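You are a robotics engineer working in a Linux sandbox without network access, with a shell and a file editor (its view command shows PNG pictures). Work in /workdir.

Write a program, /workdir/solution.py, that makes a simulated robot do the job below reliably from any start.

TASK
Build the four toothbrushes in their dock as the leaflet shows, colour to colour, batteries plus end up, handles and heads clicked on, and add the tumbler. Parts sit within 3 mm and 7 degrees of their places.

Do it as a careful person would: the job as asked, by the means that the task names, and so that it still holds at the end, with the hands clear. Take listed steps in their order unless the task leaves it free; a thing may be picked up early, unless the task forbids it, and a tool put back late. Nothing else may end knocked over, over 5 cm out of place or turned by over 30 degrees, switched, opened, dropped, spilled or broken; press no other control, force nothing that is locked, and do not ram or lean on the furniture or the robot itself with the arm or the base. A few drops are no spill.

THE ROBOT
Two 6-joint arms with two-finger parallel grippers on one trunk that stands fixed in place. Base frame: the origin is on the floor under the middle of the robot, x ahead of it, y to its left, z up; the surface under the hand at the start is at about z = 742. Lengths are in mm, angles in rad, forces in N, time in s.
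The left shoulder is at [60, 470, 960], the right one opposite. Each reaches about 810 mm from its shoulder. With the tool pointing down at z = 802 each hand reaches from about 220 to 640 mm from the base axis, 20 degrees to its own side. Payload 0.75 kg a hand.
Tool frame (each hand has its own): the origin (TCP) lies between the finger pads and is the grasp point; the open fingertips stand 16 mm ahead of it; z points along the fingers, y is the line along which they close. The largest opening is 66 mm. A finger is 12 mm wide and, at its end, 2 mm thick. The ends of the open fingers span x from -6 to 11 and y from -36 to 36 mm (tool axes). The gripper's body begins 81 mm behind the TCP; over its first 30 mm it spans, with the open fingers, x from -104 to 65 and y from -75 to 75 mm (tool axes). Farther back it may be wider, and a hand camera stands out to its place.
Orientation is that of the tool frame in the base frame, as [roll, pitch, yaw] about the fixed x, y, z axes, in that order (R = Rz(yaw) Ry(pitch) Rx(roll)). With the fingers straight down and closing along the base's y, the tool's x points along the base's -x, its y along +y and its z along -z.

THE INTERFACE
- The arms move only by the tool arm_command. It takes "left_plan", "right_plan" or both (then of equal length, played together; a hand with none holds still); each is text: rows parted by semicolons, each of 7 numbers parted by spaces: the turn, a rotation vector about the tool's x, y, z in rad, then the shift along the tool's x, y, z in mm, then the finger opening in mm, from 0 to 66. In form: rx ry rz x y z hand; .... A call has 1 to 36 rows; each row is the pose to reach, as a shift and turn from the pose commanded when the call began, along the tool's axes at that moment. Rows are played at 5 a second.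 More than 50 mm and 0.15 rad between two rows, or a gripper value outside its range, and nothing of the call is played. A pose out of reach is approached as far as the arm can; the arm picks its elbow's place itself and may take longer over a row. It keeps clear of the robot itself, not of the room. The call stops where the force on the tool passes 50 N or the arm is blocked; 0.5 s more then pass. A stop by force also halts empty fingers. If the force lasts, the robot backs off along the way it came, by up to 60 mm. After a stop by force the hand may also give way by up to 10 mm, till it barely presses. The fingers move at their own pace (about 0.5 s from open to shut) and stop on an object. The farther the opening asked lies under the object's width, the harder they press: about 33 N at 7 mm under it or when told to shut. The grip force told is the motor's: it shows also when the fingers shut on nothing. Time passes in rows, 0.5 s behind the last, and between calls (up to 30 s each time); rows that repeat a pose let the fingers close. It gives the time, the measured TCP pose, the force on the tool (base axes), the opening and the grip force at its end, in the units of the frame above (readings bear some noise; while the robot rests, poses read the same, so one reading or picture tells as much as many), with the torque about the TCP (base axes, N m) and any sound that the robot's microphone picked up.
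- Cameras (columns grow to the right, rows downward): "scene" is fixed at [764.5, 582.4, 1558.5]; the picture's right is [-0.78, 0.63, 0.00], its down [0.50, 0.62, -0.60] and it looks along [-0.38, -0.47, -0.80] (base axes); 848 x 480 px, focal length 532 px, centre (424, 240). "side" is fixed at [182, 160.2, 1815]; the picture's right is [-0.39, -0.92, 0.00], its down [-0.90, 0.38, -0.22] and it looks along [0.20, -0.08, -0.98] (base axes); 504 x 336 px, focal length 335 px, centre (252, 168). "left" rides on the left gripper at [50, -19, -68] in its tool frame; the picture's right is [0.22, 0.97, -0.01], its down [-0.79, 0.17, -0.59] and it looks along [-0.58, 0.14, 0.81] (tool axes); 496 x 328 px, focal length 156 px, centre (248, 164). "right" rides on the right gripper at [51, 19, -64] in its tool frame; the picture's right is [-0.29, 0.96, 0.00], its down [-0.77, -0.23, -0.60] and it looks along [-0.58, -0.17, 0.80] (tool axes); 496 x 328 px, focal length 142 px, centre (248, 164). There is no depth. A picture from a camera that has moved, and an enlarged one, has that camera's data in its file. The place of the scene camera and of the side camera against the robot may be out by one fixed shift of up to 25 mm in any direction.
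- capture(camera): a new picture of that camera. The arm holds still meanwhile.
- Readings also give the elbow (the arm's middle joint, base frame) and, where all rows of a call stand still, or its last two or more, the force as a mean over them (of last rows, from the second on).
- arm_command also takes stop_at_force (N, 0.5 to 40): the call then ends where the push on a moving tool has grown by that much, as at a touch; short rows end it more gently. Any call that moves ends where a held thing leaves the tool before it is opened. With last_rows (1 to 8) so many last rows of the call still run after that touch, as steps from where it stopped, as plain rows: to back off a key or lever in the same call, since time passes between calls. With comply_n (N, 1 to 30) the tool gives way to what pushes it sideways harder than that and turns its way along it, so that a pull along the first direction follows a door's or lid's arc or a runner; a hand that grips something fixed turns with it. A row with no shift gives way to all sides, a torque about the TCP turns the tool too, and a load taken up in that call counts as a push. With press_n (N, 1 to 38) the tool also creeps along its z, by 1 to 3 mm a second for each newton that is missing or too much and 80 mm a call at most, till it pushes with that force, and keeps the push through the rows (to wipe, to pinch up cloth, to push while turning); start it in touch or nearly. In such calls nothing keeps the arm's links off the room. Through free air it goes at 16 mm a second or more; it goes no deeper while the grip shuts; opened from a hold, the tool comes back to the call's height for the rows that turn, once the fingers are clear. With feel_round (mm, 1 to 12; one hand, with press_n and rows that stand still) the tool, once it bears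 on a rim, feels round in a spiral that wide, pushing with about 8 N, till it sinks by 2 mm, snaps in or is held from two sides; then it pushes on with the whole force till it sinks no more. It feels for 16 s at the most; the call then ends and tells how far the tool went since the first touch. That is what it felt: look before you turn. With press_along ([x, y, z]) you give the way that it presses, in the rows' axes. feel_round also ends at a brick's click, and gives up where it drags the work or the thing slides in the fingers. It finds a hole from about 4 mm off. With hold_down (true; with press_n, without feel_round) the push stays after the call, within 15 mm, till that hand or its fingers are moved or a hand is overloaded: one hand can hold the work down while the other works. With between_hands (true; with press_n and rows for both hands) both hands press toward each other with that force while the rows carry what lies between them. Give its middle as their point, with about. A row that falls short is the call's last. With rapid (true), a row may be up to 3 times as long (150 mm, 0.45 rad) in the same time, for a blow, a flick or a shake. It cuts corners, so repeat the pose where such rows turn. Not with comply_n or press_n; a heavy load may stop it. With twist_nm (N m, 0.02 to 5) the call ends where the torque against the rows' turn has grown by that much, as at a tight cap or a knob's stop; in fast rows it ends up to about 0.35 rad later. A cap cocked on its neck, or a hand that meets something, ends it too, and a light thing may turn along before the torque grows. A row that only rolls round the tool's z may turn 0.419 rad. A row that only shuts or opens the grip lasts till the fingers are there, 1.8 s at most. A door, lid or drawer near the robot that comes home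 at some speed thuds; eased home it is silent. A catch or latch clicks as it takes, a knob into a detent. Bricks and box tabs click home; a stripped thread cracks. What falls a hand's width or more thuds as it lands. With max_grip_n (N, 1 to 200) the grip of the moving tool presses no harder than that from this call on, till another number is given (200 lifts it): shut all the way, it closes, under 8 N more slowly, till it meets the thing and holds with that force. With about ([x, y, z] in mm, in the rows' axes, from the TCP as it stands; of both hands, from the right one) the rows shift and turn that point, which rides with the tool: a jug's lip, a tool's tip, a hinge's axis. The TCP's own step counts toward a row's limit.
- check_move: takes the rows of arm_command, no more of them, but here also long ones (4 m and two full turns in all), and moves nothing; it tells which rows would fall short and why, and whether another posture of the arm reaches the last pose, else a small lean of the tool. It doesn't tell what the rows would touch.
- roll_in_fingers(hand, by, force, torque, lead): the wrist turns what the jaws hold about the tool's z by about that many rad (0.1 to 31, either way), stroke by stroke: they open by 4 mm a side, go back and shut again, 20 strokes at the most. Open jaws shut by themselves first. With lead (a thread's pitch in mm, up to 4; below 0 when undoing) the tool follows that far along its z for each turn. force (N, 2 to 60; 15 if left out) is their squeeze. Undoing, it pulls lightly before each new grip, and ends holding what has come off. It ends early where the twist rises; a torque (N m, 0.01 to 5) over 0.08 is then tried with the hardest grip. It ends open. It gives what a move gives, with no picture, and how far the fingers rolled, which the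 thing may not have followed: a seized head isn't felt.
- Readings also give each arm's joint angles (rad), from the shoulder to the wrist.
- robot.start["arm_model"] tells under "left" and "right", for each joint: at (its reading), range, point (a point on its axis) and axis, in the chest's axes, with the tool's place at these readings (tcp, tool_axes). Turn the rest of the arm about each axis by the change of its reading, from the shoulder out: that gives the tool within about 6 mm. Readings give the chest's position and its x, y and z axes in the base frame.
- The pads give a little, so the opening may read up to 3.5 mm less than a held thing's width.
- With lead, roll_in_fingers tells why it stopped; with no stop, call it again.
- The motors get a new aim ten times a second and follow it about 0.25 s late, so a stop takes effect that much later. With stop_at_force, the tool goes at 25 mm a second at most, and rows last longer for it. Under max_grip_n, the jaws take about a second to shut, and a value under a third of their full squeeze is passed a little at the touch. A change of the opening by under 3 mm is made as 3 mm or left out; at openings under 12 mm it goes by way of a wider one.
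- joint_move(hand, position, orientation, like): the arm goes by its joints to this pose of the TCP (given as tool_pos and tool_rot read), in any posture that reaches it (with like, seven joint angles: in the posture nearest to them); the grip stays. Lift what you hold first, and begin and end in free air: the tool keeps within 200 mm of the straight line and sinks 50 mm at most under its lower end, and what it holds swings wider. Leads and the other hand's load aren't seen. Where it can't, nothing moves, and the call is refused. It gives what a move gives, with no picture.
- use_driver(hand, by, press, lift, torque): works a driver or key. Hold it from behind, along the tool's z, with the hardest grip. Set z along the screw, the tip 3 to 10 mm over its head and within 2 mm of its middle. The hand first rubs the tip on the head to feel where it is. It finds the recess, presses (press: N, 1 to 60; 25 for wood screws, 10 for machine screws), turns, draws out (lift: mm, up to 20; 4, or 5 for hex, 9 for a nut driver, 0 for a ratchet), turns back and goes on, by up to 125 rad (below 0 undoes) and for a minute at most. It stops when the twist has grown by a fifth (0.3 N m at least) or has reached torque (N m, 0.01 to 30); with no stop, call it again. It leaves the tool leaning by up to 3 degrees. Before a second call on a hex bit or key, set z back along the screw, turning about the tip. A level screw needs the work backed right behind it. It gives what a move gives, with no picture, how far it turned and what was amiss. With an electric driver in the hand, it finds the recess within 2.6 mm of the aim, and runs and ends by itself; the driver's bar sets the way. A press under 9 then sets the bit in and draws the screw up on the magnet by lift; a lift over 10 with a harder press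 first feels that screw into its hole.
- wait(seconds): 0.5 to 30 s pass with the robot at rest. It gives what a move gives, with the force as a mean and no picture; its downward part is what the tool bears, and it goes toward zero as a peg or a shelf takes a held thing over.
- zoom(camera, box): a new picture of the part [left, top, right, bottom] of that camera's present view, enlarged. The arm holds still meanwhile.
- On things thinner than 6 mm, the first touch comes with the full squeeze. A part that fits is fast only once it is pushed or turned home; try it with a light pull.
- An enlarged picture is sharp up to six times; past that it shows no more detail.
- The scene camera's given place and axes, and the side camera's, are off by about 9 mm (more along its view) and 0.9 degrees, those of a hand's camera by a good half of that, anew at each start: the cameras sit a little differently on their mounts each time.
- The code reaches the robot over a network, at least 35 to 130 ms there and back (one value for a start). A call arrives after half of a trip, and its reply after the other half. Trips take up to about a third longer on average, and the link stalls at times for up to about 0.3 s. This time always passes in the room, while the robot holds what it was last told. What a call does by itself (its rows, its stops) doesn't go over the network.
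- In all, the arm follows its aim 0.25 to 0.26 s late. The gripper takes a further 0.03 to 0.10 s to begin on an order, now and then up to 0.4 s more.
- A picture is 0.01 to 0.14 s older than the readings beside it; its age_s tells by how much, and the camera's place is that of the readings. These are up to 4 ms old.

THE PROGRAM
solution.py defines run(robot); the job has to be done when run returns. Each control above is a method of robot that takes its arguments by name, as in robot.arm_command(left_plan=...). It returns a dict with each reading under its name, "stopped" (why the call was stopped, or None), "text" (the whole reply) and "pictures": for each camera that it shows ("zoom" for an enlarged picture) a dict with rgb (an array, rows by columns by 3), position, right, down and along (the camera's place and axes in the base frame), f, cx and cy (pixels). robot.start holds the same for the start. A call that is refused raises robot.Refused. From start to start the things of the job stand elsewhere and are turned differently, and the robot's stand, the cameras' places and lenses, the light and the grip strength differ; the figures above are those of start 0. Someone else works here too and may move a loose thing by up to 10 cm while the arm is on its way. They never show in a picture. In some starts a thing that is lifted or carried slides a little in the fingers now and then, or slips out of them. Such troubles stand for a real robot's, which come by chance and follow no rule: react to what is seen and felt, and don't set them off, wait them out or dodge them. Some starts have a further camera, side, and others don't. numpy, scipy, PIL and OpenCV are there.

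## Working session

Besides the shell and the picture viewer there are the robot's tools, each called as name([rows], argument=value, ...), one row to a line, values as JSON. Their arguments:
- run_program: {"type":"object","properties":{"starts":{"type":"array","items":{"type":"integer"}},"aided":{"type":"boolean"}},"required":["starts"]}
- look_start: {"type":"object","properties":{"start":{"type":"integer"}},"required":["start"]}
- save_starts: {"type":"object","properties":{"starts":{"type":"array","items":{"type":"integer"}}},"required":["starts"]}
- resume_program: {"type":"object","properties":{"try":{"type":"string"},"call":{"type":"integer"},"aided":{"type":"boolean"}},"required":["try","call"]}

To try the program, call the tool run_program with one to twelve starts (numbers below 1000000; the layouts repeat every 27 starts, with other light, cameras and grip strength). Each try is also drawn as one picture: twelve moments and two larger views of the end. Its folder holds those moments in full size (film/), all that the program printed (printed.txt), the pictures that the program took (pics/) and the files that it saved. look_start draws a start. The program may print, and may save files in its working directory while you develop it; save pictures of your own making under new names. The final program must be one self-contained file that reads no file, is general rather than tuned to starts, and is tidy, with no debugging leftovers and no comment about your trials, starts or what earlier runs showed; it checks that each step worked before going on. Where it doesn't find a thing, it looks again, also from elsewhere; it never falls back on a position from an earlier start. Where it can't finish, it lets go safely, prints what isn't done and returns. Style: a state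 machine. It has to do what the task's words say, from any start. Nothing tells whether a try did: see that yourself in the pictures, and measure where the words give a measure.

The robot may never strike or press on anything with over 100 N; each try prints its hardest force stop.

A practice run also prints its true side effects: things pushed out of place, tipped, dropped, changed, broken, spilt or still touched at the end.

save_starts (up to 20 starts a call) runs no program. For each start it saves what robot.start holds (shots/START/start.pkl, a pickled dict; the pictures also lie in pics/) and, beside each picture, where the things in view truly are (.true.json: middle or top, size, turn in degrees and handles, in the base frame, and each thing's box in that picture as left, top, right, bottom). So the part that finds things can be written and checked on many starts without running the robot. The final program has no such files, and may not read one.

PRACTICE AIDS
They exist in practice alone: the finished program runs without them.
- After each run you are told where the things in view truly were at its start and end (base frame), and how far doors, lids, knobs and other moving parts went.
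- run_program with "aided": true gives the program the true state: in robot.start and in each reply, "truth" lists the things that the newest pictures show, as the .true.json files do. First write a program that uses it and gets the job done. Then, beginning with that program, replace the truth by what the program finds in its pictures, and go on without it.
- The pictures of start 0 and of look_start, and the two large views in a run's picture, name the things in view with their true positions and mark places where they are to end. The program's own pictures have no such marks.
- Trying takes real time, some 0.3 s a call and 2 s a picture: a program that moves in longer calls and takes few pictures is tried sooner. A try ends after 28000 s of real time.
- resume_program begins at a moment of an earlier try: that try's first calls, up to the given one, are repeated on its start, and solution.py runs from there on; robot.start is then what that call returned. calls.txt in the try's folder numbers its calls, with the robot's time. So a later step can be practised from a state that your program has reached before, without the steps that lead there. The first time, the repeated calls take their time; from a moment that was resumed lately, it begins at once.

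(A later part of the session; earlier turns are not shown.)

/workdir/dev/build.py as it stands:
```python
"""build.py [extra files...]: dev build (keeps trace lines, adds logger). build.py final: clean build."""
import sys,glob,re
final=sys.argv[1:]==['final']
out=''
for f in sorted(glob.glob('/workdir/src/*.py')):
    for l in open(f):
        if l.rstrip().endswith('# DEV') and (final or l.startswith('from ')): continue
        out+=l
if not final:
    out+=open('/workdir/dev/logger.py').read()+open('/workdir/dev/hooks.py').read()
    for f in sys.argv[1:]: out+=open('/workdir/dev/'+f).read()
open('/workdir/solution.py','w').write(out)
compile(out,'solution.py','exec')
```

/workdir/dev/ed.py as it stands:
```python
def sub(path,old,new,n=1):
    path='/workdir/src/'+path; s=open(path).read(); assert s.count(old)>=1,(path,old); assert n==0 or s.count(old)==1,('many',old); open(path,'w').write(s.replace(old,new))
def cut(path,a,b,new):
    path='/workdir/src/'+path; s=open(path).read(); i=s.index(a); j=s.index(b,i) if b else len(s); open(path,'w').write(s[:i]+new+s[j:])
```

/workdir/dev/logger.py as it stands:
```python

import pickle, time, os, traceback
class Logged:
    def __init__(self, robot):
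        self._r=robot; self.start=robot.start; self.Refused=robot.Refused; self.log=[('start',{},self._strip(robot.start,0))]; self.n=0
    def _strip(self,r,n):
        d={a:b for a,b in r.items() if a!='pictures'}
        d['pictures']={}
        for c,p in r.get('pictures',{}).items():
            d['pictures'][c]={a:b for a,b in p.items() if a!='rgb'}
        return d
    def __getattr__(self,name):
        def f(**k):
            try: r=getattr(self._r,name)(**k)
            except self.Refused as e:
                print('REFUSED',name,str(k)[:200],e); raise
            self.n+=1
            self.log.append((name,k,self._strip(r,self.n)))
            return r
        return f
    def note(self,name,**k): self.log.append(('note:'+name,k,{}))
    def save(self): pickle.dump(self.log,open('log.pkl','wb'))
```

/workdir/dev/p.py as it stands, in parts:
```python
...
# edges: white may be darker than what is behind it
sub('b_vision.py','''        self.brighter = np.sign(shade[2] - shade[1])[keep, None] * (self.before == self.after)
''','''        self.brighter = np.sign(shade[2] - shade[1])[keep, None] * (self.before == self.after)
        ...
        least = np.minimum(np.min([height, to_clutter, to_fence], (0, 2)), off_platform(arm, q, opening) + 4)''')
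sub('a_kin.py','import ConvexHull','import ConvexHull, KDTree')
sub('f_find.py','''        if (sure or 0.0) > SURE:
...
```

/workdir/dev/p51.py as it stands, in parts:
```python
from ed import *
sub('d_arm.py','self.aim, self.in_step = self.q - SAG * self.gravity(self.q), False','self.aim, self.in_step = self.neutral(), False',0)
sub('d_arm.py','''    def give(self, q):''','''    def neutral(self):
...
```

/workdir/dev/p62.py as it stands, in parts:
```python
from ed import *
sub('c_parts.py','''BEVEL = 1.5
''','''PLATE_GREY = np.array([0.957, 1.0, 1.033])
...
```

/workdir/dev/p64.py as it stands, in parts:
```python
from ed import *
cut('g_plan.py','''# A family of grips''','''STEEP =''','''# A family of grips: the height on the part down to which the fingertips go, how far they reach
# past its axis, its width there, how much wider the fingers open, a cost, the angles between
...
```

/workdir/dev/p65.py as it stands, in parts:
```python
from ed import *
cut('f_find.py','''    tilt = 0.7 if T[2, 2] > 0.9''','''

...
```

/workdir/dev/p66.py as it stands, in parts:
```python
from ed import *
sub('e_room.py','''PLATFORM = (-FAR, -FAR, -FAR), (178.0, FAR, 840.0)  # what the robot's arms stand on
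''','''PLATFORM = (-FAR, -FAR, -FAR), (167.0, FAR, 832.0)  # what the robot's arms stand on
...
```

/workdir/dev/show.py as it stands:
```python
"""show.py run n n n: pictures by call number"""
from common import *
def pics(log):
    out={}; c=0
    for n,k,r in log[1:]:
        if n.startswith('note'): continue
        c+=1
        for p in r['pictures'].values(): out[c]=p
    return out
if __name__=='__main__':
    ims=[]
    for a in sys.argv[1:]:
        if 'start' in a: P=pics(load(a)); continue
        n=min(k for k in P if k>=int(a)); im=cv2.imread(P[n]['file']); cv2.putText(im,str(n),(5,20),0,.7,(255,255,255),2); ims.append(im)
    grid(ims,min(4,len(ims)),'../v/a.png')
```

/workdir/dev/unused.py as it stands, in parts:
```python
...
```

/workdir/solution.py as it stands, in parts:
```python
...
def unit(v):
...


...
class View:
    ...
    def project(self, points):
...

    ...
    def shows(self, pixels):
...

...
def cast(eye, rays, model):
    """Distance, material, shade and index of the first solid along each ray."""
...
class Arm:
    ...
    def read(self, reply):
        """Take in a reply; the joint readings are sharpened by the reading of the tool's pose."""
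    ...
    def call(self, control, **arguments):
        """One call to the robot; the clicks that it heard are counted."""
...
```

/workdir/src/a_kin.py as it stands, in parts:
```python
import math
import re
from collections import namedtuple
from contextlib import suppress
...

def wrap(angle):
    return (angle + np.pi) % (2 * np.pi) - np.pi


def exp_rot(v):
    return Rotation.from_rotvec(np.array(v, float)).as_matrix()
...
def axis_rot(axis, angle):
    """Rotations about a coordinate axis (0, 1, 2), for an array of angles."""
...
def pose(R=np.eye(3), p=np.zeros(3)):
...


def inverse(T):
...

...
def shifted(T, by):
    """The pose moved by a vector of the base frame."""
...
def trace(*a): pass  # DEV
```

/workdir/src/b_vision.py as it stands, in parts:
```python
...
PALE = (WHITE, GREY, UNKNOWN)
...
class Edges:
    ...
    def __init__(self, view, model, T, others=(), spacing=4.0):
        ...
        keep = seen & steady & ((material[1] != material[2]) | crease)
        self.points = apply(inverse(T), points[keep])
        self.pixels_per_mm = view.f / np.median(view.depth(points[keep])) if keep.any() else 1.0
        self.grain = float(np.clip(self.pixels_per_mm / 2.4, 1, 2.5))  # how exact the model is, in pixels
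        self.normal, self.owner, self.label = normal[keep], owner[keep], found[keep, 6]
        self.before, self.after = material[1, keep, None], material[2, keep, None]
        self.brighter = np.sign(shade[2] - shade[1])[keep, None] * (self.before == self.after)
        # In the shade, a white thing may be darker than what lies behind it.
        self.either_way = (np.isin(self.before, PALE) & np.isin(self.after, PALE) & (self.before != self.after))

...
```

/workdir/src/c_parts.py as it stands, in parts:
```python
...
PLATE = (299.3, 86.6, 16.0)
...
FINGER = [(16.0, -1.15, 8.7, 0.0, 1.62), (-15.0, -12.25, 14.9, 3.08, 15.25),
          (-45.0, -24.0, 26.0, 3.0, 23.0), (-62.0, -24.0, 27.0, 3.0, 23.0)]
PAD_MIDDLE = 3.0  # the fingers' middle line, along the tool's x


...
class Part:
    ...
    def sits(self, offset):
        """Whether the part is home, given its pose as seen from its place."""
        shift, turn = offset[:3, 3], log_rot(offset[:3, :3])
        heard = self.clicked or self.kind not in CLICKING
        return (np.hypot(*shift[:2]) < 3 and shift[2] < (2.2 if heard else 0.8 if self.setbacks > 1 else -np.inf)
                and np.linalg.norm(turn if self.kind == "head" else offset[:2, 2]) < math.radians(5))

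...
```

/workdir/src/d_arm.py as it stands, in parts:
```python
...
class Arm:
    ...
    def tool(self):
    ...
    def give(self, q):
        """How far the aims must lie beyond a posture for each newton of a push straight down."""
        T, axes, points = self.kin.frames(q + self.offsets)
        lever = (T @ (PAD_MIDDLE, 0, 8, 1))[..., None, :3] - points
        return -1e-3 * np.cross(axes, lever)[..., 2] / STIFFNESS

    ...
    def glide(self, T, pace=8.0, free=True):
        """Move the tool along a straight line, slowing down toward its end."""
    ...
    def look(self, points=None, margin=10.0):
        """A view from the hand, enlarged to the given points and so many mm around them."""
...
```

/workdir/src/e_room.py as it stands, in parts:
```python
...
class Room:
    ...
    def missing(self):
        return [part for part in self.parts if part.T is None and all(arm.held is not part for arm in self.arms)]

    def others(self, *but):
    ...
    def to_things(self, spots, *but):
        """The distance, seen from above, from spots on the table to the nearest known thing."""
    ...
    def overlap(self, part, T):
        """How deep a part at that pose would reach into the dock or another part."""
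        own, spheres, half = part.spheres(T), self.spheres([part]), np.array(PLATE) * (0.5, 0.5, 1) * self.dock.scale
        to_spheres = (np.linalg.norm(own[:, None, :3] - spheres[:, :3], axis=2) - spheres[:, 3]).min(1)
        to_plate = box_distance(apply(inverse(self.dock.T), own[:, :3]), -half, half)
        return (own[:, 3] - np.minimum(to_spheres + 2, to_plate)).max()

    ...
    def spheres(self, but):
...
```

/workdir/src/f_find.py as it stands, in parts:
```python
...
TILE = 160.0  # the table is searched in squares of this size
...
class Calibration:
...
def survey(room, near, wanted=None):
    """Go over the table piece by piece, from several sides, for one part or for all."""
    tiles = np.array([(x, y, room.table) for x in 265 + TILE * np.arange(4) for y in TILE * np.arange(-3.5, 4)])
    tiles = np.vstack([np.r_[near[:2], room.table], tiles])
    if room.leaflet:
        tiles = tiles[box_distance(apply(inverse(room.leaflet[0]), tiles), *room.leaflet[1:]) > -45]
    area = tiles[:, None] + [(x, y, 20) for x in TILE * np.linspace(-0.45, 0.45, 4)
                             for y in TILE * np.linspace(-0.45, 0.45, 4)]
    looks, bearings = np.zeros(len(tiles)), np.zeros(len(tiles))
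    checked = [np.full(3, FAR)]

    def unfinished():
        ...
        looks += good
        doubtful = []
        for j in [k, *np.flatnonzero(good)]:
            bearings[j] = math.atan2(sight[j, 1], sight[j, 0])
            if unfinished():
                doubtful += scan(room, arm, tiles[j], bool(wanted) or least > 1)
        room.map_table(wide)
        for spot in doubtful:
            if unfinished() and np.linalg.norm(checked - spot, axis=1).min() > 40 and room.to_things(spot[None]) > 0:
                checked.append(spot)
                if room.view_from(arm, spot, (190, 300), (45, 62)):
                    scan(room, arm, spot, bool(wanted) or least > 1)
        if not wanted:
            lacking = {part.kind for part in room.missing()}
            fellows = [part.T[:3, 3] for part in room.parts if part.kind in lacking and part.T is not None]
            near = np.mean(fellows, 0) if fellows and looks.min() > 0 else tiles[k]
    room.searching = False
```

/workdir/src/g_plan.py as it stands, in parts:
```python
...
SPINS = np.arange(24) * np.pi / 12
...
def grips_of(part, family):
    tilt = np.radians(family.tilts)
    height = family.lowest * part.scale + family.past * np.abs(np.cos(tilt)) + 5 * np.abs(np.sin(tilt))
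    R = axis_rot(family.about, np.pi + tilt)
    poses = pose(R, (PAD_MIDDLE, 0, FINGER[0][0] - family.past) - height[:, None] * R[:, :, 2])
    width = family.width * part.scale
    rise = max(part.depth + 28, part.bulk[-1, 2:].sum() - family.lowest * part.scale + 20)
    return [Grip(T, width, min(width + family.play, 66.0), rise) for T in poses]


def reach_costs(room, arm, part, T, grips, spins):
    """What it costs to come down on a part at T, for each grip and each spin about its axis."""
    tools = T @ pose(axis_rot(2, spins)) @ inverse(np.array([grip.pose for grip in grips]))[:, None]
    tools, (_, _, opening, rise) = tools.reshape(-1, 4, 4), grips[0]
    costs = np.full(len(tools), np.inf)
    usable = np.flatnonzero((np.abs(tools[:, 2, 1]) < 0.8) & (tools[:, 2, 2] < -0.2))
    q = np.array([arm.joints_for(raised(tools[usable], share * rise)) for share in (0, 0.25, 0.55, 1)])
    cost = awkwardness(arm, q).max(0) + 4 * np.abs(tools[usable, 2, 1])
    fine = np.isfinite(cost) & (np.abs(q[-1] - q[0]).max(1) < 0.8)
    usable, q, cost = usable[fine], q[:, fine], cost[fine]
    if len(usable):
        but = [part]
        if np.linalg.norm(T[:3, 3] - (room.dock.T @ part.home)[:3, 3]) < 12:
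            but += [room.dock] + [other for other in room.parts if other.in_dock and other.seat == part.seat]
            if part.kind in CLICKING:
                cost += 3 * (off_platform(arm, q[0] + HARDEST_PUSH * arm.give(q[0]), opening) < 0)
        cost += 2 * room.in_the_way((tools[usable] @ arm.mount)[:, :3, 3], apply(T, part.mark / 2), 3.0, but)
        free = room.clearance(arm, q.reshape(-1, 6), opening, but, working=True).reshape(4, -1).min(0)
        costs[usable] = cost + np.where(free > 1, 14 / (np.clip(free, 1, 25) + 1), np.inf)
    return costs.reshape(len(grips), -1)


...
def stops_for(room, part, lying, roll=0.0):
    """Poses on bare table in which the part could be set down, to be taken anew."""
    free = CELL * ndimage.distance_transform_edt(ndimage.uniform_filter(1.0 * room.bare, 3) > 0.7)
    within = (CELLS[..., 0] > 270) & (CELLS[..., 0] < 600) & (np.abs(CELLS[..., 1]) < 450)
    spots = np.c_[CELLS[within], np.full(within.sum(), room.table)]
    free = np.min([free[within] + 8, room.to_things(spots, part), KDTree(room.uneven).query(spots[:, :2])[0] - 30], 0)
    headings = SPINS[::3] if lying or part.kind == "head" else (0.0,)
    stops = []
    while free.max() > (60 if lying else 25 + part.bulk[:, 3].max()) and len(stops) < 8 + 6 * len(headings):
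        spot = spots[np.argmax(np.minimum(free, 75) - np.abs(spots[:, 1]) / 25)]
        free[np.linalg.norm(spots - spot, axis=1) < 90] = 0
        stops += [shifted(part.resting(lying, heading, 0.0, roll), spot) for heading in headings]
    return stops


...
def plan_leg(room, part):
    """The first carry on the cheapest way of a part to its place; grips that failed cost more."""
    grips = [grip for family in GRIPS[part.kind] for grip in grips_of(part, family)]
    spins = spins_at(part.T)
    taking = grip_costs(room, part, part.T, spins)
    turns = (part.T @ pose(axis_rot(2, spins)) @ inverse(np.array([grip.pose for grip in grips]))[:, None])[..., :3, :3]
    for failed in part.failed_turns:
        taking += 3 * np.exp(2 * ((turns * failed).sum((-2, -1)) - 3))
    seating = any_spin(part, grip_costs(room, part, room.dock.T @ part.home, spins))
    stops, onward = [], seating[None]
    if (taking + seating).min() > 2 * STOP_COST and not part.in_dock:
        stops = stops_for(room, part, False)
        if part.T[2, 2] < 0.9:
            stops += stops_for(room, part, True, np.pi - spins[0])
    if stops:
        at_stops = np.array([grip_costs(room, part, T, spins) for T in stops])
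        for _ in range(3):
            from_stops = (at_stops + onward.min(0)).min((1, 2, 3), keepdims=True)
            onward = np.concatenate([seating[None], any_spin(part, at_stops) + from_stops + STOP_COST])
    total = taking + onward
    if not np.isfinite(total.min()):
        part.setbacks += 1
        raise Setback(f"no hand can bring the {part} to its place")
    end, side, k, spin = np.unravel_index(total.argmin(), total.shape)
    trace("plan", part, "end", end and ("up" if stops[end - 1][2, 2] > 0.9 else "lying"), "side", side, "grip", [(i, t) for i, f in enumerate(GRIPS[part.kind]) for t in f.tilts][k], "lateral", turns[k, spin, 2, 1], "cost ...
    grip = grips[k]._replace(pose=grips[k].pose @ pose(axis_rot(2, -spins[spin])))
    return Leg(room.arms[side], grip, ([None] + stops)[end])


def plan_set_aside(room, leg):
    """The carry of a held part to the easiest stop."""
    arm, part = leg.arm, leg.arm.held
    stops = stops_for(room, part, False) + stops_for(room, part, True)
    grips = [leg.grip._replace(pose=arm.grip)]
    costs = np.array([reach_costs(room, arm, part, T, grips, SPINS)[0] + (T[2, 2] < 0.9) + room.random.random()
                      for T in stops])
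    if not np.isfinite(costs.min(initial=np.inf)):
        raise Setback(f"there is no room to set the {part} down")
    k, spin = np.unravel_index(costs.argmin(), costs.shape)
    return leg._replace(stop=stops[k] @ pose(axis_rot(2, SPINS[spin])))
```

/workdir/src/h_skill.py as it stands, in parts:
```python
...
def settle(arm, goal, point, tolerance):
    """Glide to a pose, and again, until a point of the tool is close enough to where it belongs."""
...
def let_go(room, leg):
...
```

```bash
cd /workdir && cat src/h_skill.py src/i_job.py
```

```text
from g_plan import *  # DEV


# ----------------------------------------------------------------------------
# Handling: taking, carrying, setting down, putting in and pushing home
# ----------------------------------------------------------------------------

# Where a part is tried, in mm from where its place was seen: away from the shoulder, and sideways.
# A part that is lowered onto a rim slides away from the shoulder, so most tries begin short.
TRIES = [(0, 0), (-1.3, 0), (-0.8, 1.6), (-0.8, -1.6), (-2.8, 0), (1.4, 0), (-0.6, 3), (-0.6, -3)]


def settle(arm, goal, point, tolerance):
    """Glide to a pose, and again, until a point of the tool is close enough to where it belongs."""
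    for attempt in range(5):
        arm.glide(goal)
        miss = apply(arm.tool, point) - apply(goal, point)
        if np.linalg.norm(miss * (1, 1, 0.4)) < tolerance:
            break
    trace("  settle", attempt, miss)  # DEV


def fit_in_hand(room, arm, seen_before=True):
    """See how the held part sits in the fingers, and whether it has slid."""
    part, tool = arm.held, arm.tool
    if arm.gap < EMPTY:
        raise Setback(f"the {part} has slipped out")
    view, others = arm.look(part.spheres(tool @ arm.grip)[:, :3], part.bulk[:, 3].max() + 12), room.others(part)
    pads = pose(p=(PAD_MIDDLE, 0, 8))

    def fit(slide=0.0, swing=0.0, freedom=1.0):
        grip = shifted(pads @ pose(axis_rot(1, swing)) @ inverse(pads) @ arm.grip, -slide * tool[2, :3] * (1, 0, 1))
        prior = spread((3, 1, 3), (2, 5, 2), grip[:3, :3].T, apply(inverse(grip), pads[:3, 3]))
        return Fit([view], part.model, tool @ grip, prior / freedom ** 2, others, 5 * freedom)

    def merit(fit):
        """The farther a part seems to have moved, the more edges must speak for it."""
        moved = np.linalg.norm(part.spheres(fit.T) - part.spheres(tool @ arm.grip), axis=1).max()
        return fit.count * (1.3 - 0.3 / max(fit.share, 0.1)) - 7 * math.sqrt(moved)

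    fits = [fit(), fit(freedom=0.01)] if seen_before else [fit()]
    if fits[-1].share < 0.7:
        fits += [fit(slide, swing) for slide in (0, 4, 9, -4) for swing in np.linspace(-0.9, 0.9, 11)]
    best = max(fits, key=merit)
    trace("  inhand", fits[seen_before].share, fits[seen_before].count, best.share, twist_between(tool @ arm.grip, best.T) * [1, 1, 1, 57, 57, 57], best.count, "gap", arm.gap)  # DEV
    if best.share >= 0.4:
        arm.grip = inverse(tool) @ best.T
    elif fits[0].edges:
        raise Setback(f"the {part} does not sit in the fingers as it should")


def grasp(room, part, leg):
    """Come over a part, make sure that it is still there, and shut the fingers on it."""
    arm, grip = leg.arm, leg.grip
    room.engage(arm)
    arm.set_fingers(grip.opening)
    room.travel(arm, arm.joints_for(raised(part.T @ inverse(grip.pose), grip.rise)))
    sure, T = look_closely(room, arm, part, part.T, known=True)
    if sure is not None:
        moved = np.linalg.norm(apply(T, part.mark) - apply(part.T, part.mark))
        turned, part.T = gap_between(T, part.T)[1], T
        if sure < 0.45 or moved > 10 or turned > 0.3:
            raise Setback(f"the {part} is no longer where it was")
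    goal = part.T @ inverse(grip.pose)
    part.failed_turns.append(goal[:3, :3])
    arm.glide(raised(goal, grip.rise - 12))
    settle(arm, goal, (PAD_MIDDLE, 0, 8), 1.2)
    arm.set_fingers(0, 15 if part.kind == "tumbler" else 200)
    trace("  shut", arm.gap, grip.width)  # DEV
    if not max(grip.width - 5, EMPTY) < arm.gap < grip.width + 0.8:
        raise Setback(f"the fingers did not close on the {part}")
    part.failed_turns.pop()
    arm.held, arm.grip, arm.clicks = part, grip.pose, 0
    part.T, part.in_dock = None, False


def lift(room, leg):
    """Lift a part that was just taken. One that stands on a peg may jam and bring its rack along."""
    arm, part, start = leg.arm, leg.arm.held, leg.arm.tool
    T = start @ arm.grip
    foot = T[:3, 3]
    if T[2, 2] < 0.9 or foot[2] < room.table + 6:
        arm.glide(raised(start, leg.grip.rise), 10, free=False)
        return
    around = foot + [(x, y, 0) for x in range(-40, 41, 2) for y in range(-40, 41, 2) if 12 < math.hypot(x, y) < 40]
    before = arm.look(around)
    pegs = np.array([*room.uneven, foot[:2]]) - foot[:2]
    inward = np.r_[unit(pegs[np.linalg.norm(pegs, axis=1) < 200].sum(0)), 0]
    lean = exp_rot(min(0.02 + 0.02 * part.setbacks, 0.07) * np.cross(UP, inward))
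    leaning = pose(lean, foot - lean @ foot) @ start
    arm.glide(raised(leaning, 4), 3, free=False)
    arm.glide(raised(leaning, leg.grip.rise), 8, free=False)
    way = apply(arm.tool, arm.grip[:3, 3]) - foot
    after = arm.look(np.vstack([around, around + way]))
    places = [(before, around)] + [(after, around + share * way) for share in np.linspace(-0.1, 1.1, 13)]
    rgb = np.array([view.colours(view.project(points)[None])[0] for view, points in places])
    shown = np.ones(len(around), bool)
    for view, points in places:
        solids = room.others(part) + placed(part.model, view.T @ inverse(arm.mount) @ arm.grip)
        shown &= view.shows(view.project(points)) & np.isinf(cast(view.eye, unit(points - view.eye), solids)[0])
    features = np.stack(colour_features(rgb[:, shown]), -1)
    changes = (features[1:] - features[0]).std(1).sum(1) if shown.sum() > 100 else np.zeros(1)
    trace("  rack", shown.sum(), changes * 100)  # DEV
    if changes.min() < 0.7 * changes[:3].min():
        arm.glide(start, 6, free=False)
        let_go(room, leg)
        raise Setback(f"the {part} sticks to its peg")


def carry(room, leg, goal):
    """Bring the held part over a pose; returns that pose with the spin that suits the arm best."""
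    arm, part = leg.arm, leg.arm.held
    spins = np.zeros(1) if part.kind == "head" else np.r_[spins_at(goal), spins_at(goal) + np.pi / 24]
    costs = reach_costs(room, arm, part, goal, [leg.grip._replace(pose=arm.grip), leg.grip], spins)
    shift, turn = gap_between(arm.grip, leg.grip.pose)
    costs = np.minimum(costs[0], costs[1] + (10 if shift < 5 and turn < 0.07 else np.inf))
    trace("  carry", costs.min())  # DEV
    if not np.isfinite(costs.min()):
        raise Setback(f"the {part} cannot be brought there as it is held")
    goal = goal @ pose(axis_rot(2, spins[costs.argmin()]))
    room.travel(arm, arm.joints_for(raised(goal @ inverse(arm.grip), leg.grip.rise)))
    return goal


def let_go(room, leg):
    arm, part = leg.arm, leg.arm.held
    part.T, arm.held = arm.tool @ arm.grip, None
    part.last_seen = part.middle()
    arm.set_fingers(leg.grip.opening)
    arm.glide(raised(arm.tool, leg.grip.rise), 10)


def set_down(room, leg):
    """Lower the held part until the table bears it, and let go."""
    arm, part = leg.arm, leg.arm.held
    goal = carry(room, leg, leg.stop)
    arm.glide(shifted(goal @ inverse(arm.grip), 24 * UP))
    fit_in_hand(room, arm)
    arm.glide(shifted(goal @ inverse(arm.grip), 6 * UP), 5)
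    for depth in (2.5, 4.5, 7.0, 10.0, 13.0):
        arm.glide(shifted(goal @ inverse(arm.grip), -depth * UP), 3, free=False)
        trace("  lower", depth, height_over(arm, goal), arm.force)  # DEV
        if height_over(arm, goal) > 1.0 - depth:
            break
    height = height_over(arm, goal)
    if height > 5:
        room.uneven.append(goal[:2, 3])
        raise Setback(f"something is in the way of the {part}")
    let_go(room, leg)
    part.T = shifted(part.T, -height * UP)


def height_over(arm, goal):
    return (arm.tool @ arm.grip)[2, 3] - goal[2, 3]


def see_place(room, arm, part):
    """Where the held part belongs, as this hand sees the dock and the part that takes it."""
    home = room.dock.T @ part.home
    view = arm.look(apply(home, [(0, 0, part.depth), (0, 0, 20 - part.home[2, 3])]), 45)
    model, others = room.assembly()
    fit = Fit([view], model, room.dock.T, spread((2, 2, 1), 0.4, about=part.home[:3, 3]), others, 6)
    place = apply(fit.T, part.home[:3, 3])
    trace("  dock", fit.share, fit.count, place - home[:3, 3])  # DEV
    if fit.edges and fit.share < 0.5:
        raise Setback("the dock does not look as it did")
    for host in room.parts:
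        if host.seat == part.seat and host.kind == HOSTS.get(part.kind):
            mouth = apply(inverse(host.home) @ part.home, (0, 0, part.depth))
            fit = Fit([view], host.model, fit.T @ inverse(room.dock.T) @ host.T,
                      spread((1, 1, 0.3), 0.6), room.others(host), 3)
            trace("  host", fit.share, fit.count, apply(fit.T, mouth)[:2] - place[:2])  # DEV
            if fit.share > 0.5:
                place[:2] = apply(fit.T, mouth)[:2]
    return place


def push_down(arm, goal, height, hardest):
    """Push the held part straight down, harder step by step, until it clicks or is at that height."""
    light_touch, give = arm.aim, arm.give(arm.q)
    with suppress(Setback):
        for force in np.arange(4, hardest + 1, 4):
            if arm.clicks or arm.force[2] > HARDEST_PUSH + 2 or height_over(arm, goal) < height:
                break
            arm.play(np.linspace(arm.aim, light_touch + force * give, 4)[1:])
            trace("  push", force, (arm.tool @ arm.grip)[:3, 3] - goal[:3, 3], arm.force, arm.clicks)  # DEV
        if arm.aim is not light_touch:
            arm.play(np.linspace(arm.aim, arm.neutral(), 7)[1:])
    arm.get_in_step()


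def put_in(room, leg):
    """Line the held part up with its place, feel it in and lower it as far as it goes."""
    arm, part = leg.arm, leg.arm.held
    goal = carry(room, leg, room.dock.T @ part.home)
    outward = unit((goal[:3, 3] - arm.kin.shoulder) * (1, 1, 0))

    def above(height, offset=0.0):
        return shifted(goal @ inverse(arm.grip), offset + height * UP)

    fit_in_hand(room, arm)
    for attempt, offset in enumerate(TRIES @ np.array([outward, np.cross(UP, outward)])):
        if attempt in (0, 1, 2, 5):
            arm.glide(above(part.depth + (19 if part.kind == "handle" and not attempt else 11)))
            fit_in_hand(room, arm)
            goal[:3, 3] = see_place(room, arm, part)
        settle(arm, above(part.depth + 3.5, offset), arm.grip[:3, 3], 0.9)
        arm.glide(above(part.depth - 6, offset), 3, free=False)
        trace("  enter", attempt, (arm.tool @ arm.grip)[:3, 3] - goal[:3, 3] - part.depth * UP, arm.force)  # DEV
        entered = part.depth - (5.5 if part.kind == "head" else 3.3)
        if height_over(arm, goal) < part.depth - 1:
            push_down(arm, goal, entered, 8)
        if height_over(arm, goal) < entered:
            lowest = CLICKING.get(part.kind, 0.0) - 1.5
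            for height in np.linspace(entered, lowest, int((entered - lowest) / 16) + 2)[1:]:
                if not arm.clicks:
                    arm.glide(above(height, offset), 6, free=False)
                if height_over(arm, goal) > height + 5:
                    break
            trace("  down", (arm.tool @ arm.grip)[:3, 3] - goal[:3, 3], arm.force)  # DEV
            return goal
    raise Setback(f"the {part} does not go in")


def over_home(room, arm):
    """Whether the held part is in its place, if not all the way down."""
    offset = inverse(room.dock.T @ arm.held.home) @ arm.tool @ arm.grip
    return np.hypot(*offset[:2, 3]) < 6 and offset[2, 3] < arm.held.depth - 2 and offset[2, 2] > 0.98


def push_home(room, arm, goal):
    """Push the held part home; if it does not get there, see that it has not been pushed off."""
    part, clicking = arm.held, arm.held.kind in CLICKING
    push_down(arm, goal, -5 if clicking and not part.clicked else 1.5, HARDEST_PUSH if clicking else 12)
    part.clicked |= arm.clicks > 0
    if not (part.clicked if clicking else height_over(arm, goal) < 3):
        fit_in_hand(room, arm)
        if not over_home(room, arm):
            raise Setback(f"the {part} has come off")
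    part.in_dock = True
from h_skill import *  # DEV


# ----------------------------------------------------------------------------
# The job, as a state machine: each state does one step and returns the next
# ----------------------------------------------------------------------------

MOST_SETBACKS = 9  # with one part, or while getting ready


class Job:
    def __init__(self, robot):
        self.robot = robot
        self.room = Room([Arm(robot, side) for side in ("left", "right")])
        self.part = None  # the part being worked on
        self.leg = None  # the carry under way
        self.failed = None  # the state that had the last setback
        self.early_setbacks = 0
        self.tries_in_hand = 0
        self.reviews = 0

    def run(self):
        state = self.find_dock
        while state:
            trace("STATE", state.__name__, self.part)  # DEV
            try:
                state = state()
            except Setback as setback:
                print(f"Setback: {setback}")
                trace("SETBACK", setback)  # DEV
                self.failed, state = state, self.recover

    def find_dock(self):
        room = self.room
        for camera in ("left", "right", "scene", "side"):
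            picture = self.robot.start["pictures"].get(camera)
            if picture and not room.dock:
                room.dock = spot_dock(View(picture, balance=white_balance(picture)), room.table)
        for y in (-60, 60, -250, 250):
            target = np.array([400, y, room.table])
            if not room.dock and room.view_from(room.nearest_arm(target), target, (300, 380), (55, 85)):
                room.dock = spot_dock(room.nearest_arm(target).look(), room.table)
        if not room.dock:
            raise Setback("the dock is not to be seen")
        return self.calibrate

    def calibrate(self):
        calibration = Calibration(self.room)
        measured = all(calibration.measure(arm) for arm in self.room.arms)
        if calibration.right_way_round < 0:
            self.room.dock = self.room.dock.reversed()
            raise Setback("the dock stands the other way round")
        if not measured:
            self.room.dock = None
            raise Setback("the dock could not be measured")
        self.room.parts = self.room.dock.parts()
        return self.look_around

    def look_around(self):
        find_leaflet(self.room)
        survey(self.room, self.room.arms[0].kin.shoulder + (240, 30, 0))
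        note_state(self)  # DEV
        return self.choose

    def choose(self):
        """The next part: step by step as in the leaflet, each on top of finished ones."""
        parts = self.room.parts
        ready = [part for k, part in enumerate(parts) if not part.done and part.setbacks < MOST_SETBACKS
                 and all(other.done for other in parts[:k] if other.seat == part.seat)]
        if not ready:
            return self.review
        self.part = min((part for part in ready if part.kind == ready[0].kind), key=lambda part: part.setbacks // 2)
        self.leg = None
        return self.verify if self.part.in_dock else self.search if self.part.T is None else self.locate

    def search(self):
        room, part = self.room, self.part
        survey(room, room.dock.T[:3, 3] if part.last_seen is None else part.last_seen, part)
        if part.T is None:
            part.setbacks += MOST_SETBACKS // 2
            raise Setback(f"the {part} is not to be found")
        return self.locate

    def locate(self):
        """Look at the part and its neighbours from close by."""
        room, part = self.room, self.part
        part.last_seen = part.middle()
        arm = room.nearest_arm(part.last_seen)
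        sightings = []
        for _ in room.views_around(arm, part.last_seen, (140, 220), (36, 58), [part]):
            sure, T = look_closely(room, arm, part, part.T)
            if sure is not None:
                sightings.append((sure, T))
                if sure > 0.82 or len(sightings) > 1 and not 0.25 < sure < SURE:
                    break
        sure, part.T = max(sightings, key=lambda sighting: sighting[0], default=(0.0, None))
        if sure < SURE:
            part.T = None
            raise Setback(f"the {part} is not seen where it was")
        check_neighbours(room, arm, part)
        return self.take

    def take(self):
        room, part = self.room, self.part
        self.leg = leg = plan_leg(room, part)
        grasp(room, part, leg)
        self.tries_in_hand = 0
        lift(room, leg)
        fit_in_hand(room, leg.arm, seen_before=False)
        return self.seat if leg.stop is None else self.stop_over

    def stop_over(self):
        set_down(self.room, self.leg)
        self.part.setbacks += 0.5
        return self.locate if self.part.setbacks < MOST_SETBACKS and not self.tries_in_hand else self.choose

    def set_aside(self):
        """Put a part that could not be placed back on the table, and doubt what it goes on."""
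        self.leg = plan_set_aside(self.room, self.leg)
        for host in self.room.parts:
            if host.seat == self.part.seat and host.kind == HOSTS.get(self.part.kind):
                host.done = False
        return self.stop_over

    def seat(self):
        if self.tries_in_hand:
            find_dock_again(self.room, self.leg.arm)
        push_home(self.room, self.leg.arm, put_in(self.room, self.leg))
        let_go(self.room, self.leg)
        return self.verify

    def adjust(self):
        """Take a part that is in its place but not home, turn it right and push it on."""
        room, part = self.room, self.part
        self.leg = leg = plan_leg(room, part)
        home = room.dock.T @ part.home
        goal = pose((home if part.kind == "head" else part.T)[:3, :3], [*part.T[:2, 3], home[2, 3]])
        grasp(room, part, leg)
        self.tries_in_hand = 0
        leg.arm.glide(shifted(goal @ inverse(leg.arm.grip), -1.5 * UP), 3, free=False)
        push_home(room, leg.arm, goal)
        let_go(room, leg)
        return self.verify

    def verify(self):
        """See from up to three sides whether the part sits as it should."""
        room, part = self.room, self.part
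        part.last_seen = part.middle()
        arm = self.leg.arm if self.leg else room.nearest_arm(part.last_seen)
        there = False
        for _ in room.views_around(arm, part.last_seen, (150, 240), (30, 52), [part, room.dock]):
            offset = offset_from_home(room, arm, part)
            there |= offset is not None
            if offset is not None and part.sits(offset):
                part.done = True
                return self.choose
        if not there:
            part.T, part.in_dock, part.clicked = None, False, False
            raise Setback(f"the {part} is not in its place")
        part.setbacks += 1
        return self.adjust if part.setbacks < MOST_SETBACKS else self.choose

    def review(self):
        """At the end, look once more at whatever is on top, and try again what was given up."""
        self.reviews += 1
        if self.reviews > 1:
            return self.finish
        for part in self.room.parts:
            part.done &= part.kind not in ("head", "tumbler")
            part.setbacks = min(part.setbacks, MOST_SETBACKS - 4)
        return self.choose

    def recover(self):
        """Get the hand clear, see what it still holds, and go on from there."""
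        room, part, leg = self.room, self.part, self.leg
        if not part:
            self.early_setbacks += 1
            return (self.finish if self.early_setbacks >= MOST_SETBACKS
                    else self.failed if room.dock else self.find_dock)
        part.setbacks += 1
        arm = room.working
        if arm.held:
            part.clicked |= arm.clicks > 0
            if arm.gap < EMPTY or part.clicked:
                part.in_dock, part.last_seen, arm.held = over_home(room, arm), arm.tool[:3, 3], None
                part.T = room.dock.T @ part.home if part.in_dock else None
        with suppress(Setback):
            if leg and not arm.held:
                arm.set_fingers(leg.grip.opening)
            room.back_off(arm)
        if not arm.held:
            return self.choose
        self.tries_in_hand += 1
        if self.tries_in_hand > MOST_SETBACKS:
            return self.finish
        return (self.seat if leg.stop is None and self.tries_in_hand < 2
                else self.set_aside if self.tries_in_hand < 5 else self.put_down_here)

    def put_down_here(self):
        """As a last resort, lower the held part where it is until something bears it."""
        arm, part = self.leg.arm, self.part
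        with suppress(Setback):
            while arm.tool[2, 3] > self.room.table + 20:
                goal = shifted(arm.tool, -8 * UP)
                arm.glide(goal, 4, free=False)
                if arm.tool[2, 3] > goal[2, 3] + 4:
                    break
        let_go(self.room, self.leg)
        part.T = None
        return self.choose

    def finish(self):
        """Leave the hands empty and clear, and tell what is not done."""
        for arm in self.room.arms:
            if arm.held:
                with suppress(Setback):
                    self.put_down_here()
            for _ in range(3):
                with suppress(Setback):
                    self.room.back_off(arm)
                    self.room.park(arm)
        undone = [str(part) for part in self.room.parts if not part.done] if self.room.parts else ["everything"]
        print("Not done: " + ", ".join(undone) if undone else "All four toothbrushes and the tumbler are in the dock.")


def run(robot):
    Job(robot).run()
```

```bash
cd /workdir/dev && cp -r ../src ../v/src_before_tidy && cat > p_tidy.py <<'EOF'
from ed import *
sub('a_kin.py','import math\nimport re\n','''"""Builds four toothbrushes in their dock and adds the tumbler.

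The hand cameras find the dock, which also serves to measure the arms' errors and the size of
the set. Each loose part is found by fitting its shape to the edges in a picture. It is then
taken, seen again in the fingers, felt into its place, pushed home and checked from the side.
The order is the leaflet's: barrels, batteries, handles, heads, tumbler.
The states of the job are the methods of `Job`, at the end of this file.
"""

import math
import re
''')
sub('a_kin.py','''def wrap(angle):
    return (angle + np.pi) % (2 * np.pi) - np.pi


''','')
sub('b_vision.py','''self.either_way = (np.isin(self.before, PALE) & np.isin(self.after, PALE) & (self.before != self.after))''',
 '''self.either_way = np.isin(self.before, PALE) & np.isin(self.after, PALE) & (self.before != self.after)''')
sub('c_parts.py','''        return (np.hypot(*shift[:2]) < 3 and shift[2] < (2.2 if heard else 0.8 if self.setbacks > 1 else -np.inf)
''','''        highest = 2.2 if heard else 0.8 if self.setbacks > 1 else -np.inf
        return (np.hypot(*shift[:2]) < 3 and shift[2] < highest
''')
sub('e_room.py','''        return [part for part in self.parts if part.T is None and all(arm.held is not part for arm in self.arms)]
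''','''        held = [arm.held for arm in self.arms]
        return [part for part in self.parts if part.T is None and part not in held]
''')
sub('e_room.py','''        own, spheres, half = part.spheres(T), self.spheres([part]), np.array(PLATE) * (0.5, 0.5, 1) * self.dock.scale
''','''        own, spheres = part.spheres(T), self.spheres([part])
        half = np.array(PLATE) * (0.5, 0.5, 1) * self.dock.scale
''')
sub('f_find.py','''    tiles = np.array([(x, y, room.table) for x in 265 + TILE * np.arange(4) for y in TILE * np.arange(-3.5, 4)])
''','''    tiles = [(x, y, room.table) for x in 265 + TILE * np.arange(4) for y in TILE * np.arange(-3.5, 4)]
''')
sub('f_find.py','''            if unfinished() and np.linalg.norm(checked - spot, axis=1).min() > 40 and room.to_things(spot[None]) > 0:
''','''            new = np.linalg.norm(checked - spot, axis=1).min() > 40 and room.to_things(spot[None]) > 0
            if new and unfinished():
''')
sub('g_plan.py','''    free = np.min([free[within] + 8, room.to_things(spots, part), KDTree(room.uneven).query(spots[:, :2])[0] - 30], 0)
''','''    to_uneven = KDTree(room.uneven).query(spots[:, :2])[0]
    free = np.min([free[within] + 8, room.to_things(spots, part), to_uneven - 30], 0)
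''')
sub('g_plan.py','''    turns = (part.T @ pose(axis_rot(2, spins)) @ inverse(np.array([grip.pose for grip in grips]))[:, None])[..., :3, :3]
''','''    turns = tools_for(part.T, grips, spins)[..., :3, :3]
''')
sub('g_plan.py','''def reach_costs(room, arm, part, T, grips, spins):
    """What it costs to come down on a part at T, for each grip and each spin about its axis."""
    tools = T @ pose(axis_rot(2, spins)) @ inverse(np.array([grip.pose for grip in grips]))[:, None]
    tools, (_, _, opening, rise) = tools.reshape(-1, 4, 4), grips[0]
''','''def tools_for(T, grips, spins):
    """The tool's pose on a part at T, for each grip and each spin about the part's axis."""
    return T @ pose(axis_rot(2, spins)) @ inverse(np.array([grip.pose for grip in grips]))[:, None]


def reach_costs(room, arm, part, T, grips, spins):
    """What it costs to come down on a part at T, by grip and spin."""
    tools, (_, _, opening, rise) = tools_for(T, grips, spins).reshape(-1, 4, 4), grips[0]
''')
sub('g_plan.py','''    costs = np.array([reach_costs(room, arm, part, T, grips, SPINS)[0] + (T[2, 2] < 0.9) + room.random.random()
                      for T in stops])
''','''    costs = np.array([reach_costs(room, arm, part, T, grips, SPINS)[0] + (T[2, 2] < 0.9)
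                      + room.random.random() for T in stops])
''')
sub('h_skill.py','''    for attempt in range(5):
        arm.glide(goal)''','''    for _ in range(5):
        arm.glide(goal)''')
sub('h_skill.py','''trace("  settle", attempt, miss)''','''trace("  settle", _, miss)''')
sub('h_skill.py','''    view, others = arm.look(part.spheres(tool @ arm.grip)[:, :3], part.bulk[:, 3].max() + 12), room.others(part)
    pads = pose(p=(PAD_MIDDLE, 0, 8))
''','''    view = arm.look(part.spheres(tool @ arm.grip)[:, :3], part.bulk[:, 3].max() + 12)
    others, pads = room.others(part), pose(p=PADS)
''')
sub('h_skill.py','''settle(arm, goal, (PAD_MIDDLE, 0, 8), 1.2)''','''settle(arm, goal, PADS, 1.2)''')
sub('d_arm.py','''(T @ (PAD_MIDDLE, 0, 8, 1))''','''(T @ (*PADS, 1))''')
sub('c_parts.py','''PAD_MIDDLE = 3.0  # the fingers' middle line, along the tool's x
''','''PADS = (3.0, 0.0, 8.0)  # the middle between the fingers' pads, in the tool's frame
''')
sub('g_plan.py','''(PAD_MIDDLE, 0, FINGER[0][0] - family.past)''','''(*PADS[:2], FINGER[0][0] - family.past)''')
sub('h_skill.py','''        grip = shifted(pads @ pose(axis_rot(1, swing)) @ inverse(pads) @ arm.grip, -slide * tool[2, :3] * (1, 0, 1))
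''','''        swung = pads @ pose(axis_rot(1, swing)) @ inverse(pads) @ arm.grip
        grip = shifted(swung, -slide * tool[2, :3] * (1, 0, 1))
''')
sub('h_skill.py','''    around = foot + [(x, y, 0) for x in range(-40, 41, 2) for y in range(-40, 41, 2) if 12 < math.hypot(x, y) < 40]
''','''    span = range(-40, 41, 2)
    around = foot + [(x, y, 0) for x in span for y in span if 12 < math.hypot(x, y) < 40]
''')
sub('h_skill.py','let_go(room, leg)','let_go(leg)',0)
sub('i_job.py','let_go(self.room, self.leg)','let_go(self.leg)',0)
sub('i_job.py','''        self.part = min((part for part in ready if part.kind == ready[0].kind), key=lambda part: part.setbacks // 2)
        self.leg = None
''','''        step = [part for part in ready if part.kind == ready[0].kind]
        self.part, self.leg = min(step, key=lambda part: part.setbacks // 2), None
''')
sub('i_job.py','''        undone = [str(part) for part in self.room.parts if not part.done] if self.room.parts else ["everything"]
        print("Not done: " + ", ".join(undone) if undone else "All four toothbrushes and the tumbler are in the dock.")
''','''        undone = [str(part) for part in self.room.parts if not part.done]
        if undone or not self.room.parts:
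            print("Not done: " + (", ".join(undone) or "everything"))
        else:
            print("All four toothbrushes and the tumbler are in the dock.")
''')
EOF
python p_tidy.py && cd /workdir && python dev/build.py final && python dev/unused.py; grep -n "trace\|DEV\|truth\|PAD_MIDDLE" solution.py; awk 'length>110' solution.py; wc -l solution.py; python -c "import solution"; grep -n -B4 -A4 "Pictures, solids" solution.py
```

```text
unused ['GREEN', 'PURPLE', '_', '__init__', '__str__']
        shown &= view.shows(view.project(points)) & np.isinf(cast(view.eye, unit(points - view.eye), solids)[0])
2222 solution.py
166-                reply[side + "_tool_pos"])
167-
168-
169-# ----------------------------------------------------------------------------
170:# Pictures, solids and fitting solids to the edges in pictures
171-# ----------------------------------------------------------------------------
172-
173-ORANGE, GREEN, PURPLE, BLUE, TEAL, YELLOW, WHITE, BLACK, GREY, UNKNOWN, OWN = range(11)
174-PALE = (WHITE, GREY, UNKNOWN)
```

```bash
cd /workdir/dev && cat > p_tidy2.py <<'EOF'
from ed import *
sub('h_skill.py','''        shown &= view.shows(view.project(points)) & np.isinf(cast(view.eye, unit(points - view.eye), solids)[0])
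''','''        shown &= view.shows(view.project(points))
        shown &= np.isinf(cast(view.eye, unit(points - view.eye), solids)[0])
''')
EOF
python p_tidy2.py && cd /workdir && python dev/build.py final && awk 'length>110' solution.py; grep -n "let_go" solution.py; grep -rn "let_go\|PAD_MIDDLE\|wrap(" dev/hooks.py dev/logger.py dev/inject.py dev/state.py dev/show.py
```

```text
1870:        let_go(leg)
1888:def let_go(leg):
1911:    let_go(leg)
2122:        let_go(self.leg)
2135:        let_go(room, leg)
2201:        let_go(self.leg)
```

```bash
cd /workdir/dev && python - <<'EOF'
from ed import *
sub('i_job.py','let_go(room, leg)','let_go(leg)')
EOF
cat > arity.py <<'EOF'
import ast,builtins,collections
t=ast.parse(open('/workdir/solution.py').read())
funcs={};meths=collections.defaultdict(list)
for n in t.body:
    if isinstance(n,ast.FunctionDef): funcs[n.name]=(n.args,0)
    if isinstance(n,ast.ClassDef):
        for m in n.body:
            if isinstance(m,ast.FunctionDef):
                meths[m.name].append((m.args,1))
                if m.name=='__init__': funcs[n.name]=(m.args,1)
def ok(call,a,skip):
    names=[x.arg for x in a.args][skip:]
    if any(isinstance(x,ast.Starred) for x in call.args) or any(k.arg is None for k in call.keywords): return True
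    if len(call.args)>len(names) and not a.vararg: return False
    given=set(names[:len(call.args)])
    for k in call.keywords:
        if k.arg not in names and not a.kwarg: return False
        given.add(k.arg)
    return set(names[:len(names)-len(a.defaults)])<=given
for c in ast.walk(t):
    if isinstance(c,ast.Call):
        if isinstance(c.func,ast.Name) and c.func.id in funcs and not ok(c,*funcs[c.func.id]): print('bad',c.lineno,c.func.id)
        if isinstance(c.func,ast.Attribute) and c.func.attr in meths and not any(ok(c,*m) for m in meths[c.func.attr]): print('bad?',c.lineno,c.func.attr)
# undefined globals
import symtable,sys
sys.path.insert(0,'/workdir'); import solution
def walk(s):
    for x in s.get_symbols():
        if x.is_global() and x.is_referenced() and not hasattr(solution,x.get_name()) and not hasattr(builtins,x.get_name()): print('undefined',x.get_name(),s.get_name())
    for c in s.get_children(): walk(c)
walk(symtable.symtable(open('/workdir/solution.py').read(),'s','exec'))
print('checked')
EOF
cd /workdir && python dev/build.py final && python dev/arity.py
```

```text
bad? 55 eye
bad? 470 eye
bad? 478 eye
bad? 564 eye
bad? 588 eye
bad? 579 eye
bad? 1038 eye
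bad? 1040 eye
bad? 746 eye
undefined low top
undefined high top
undefined x top
undefined y top
undefined z top
checked
```

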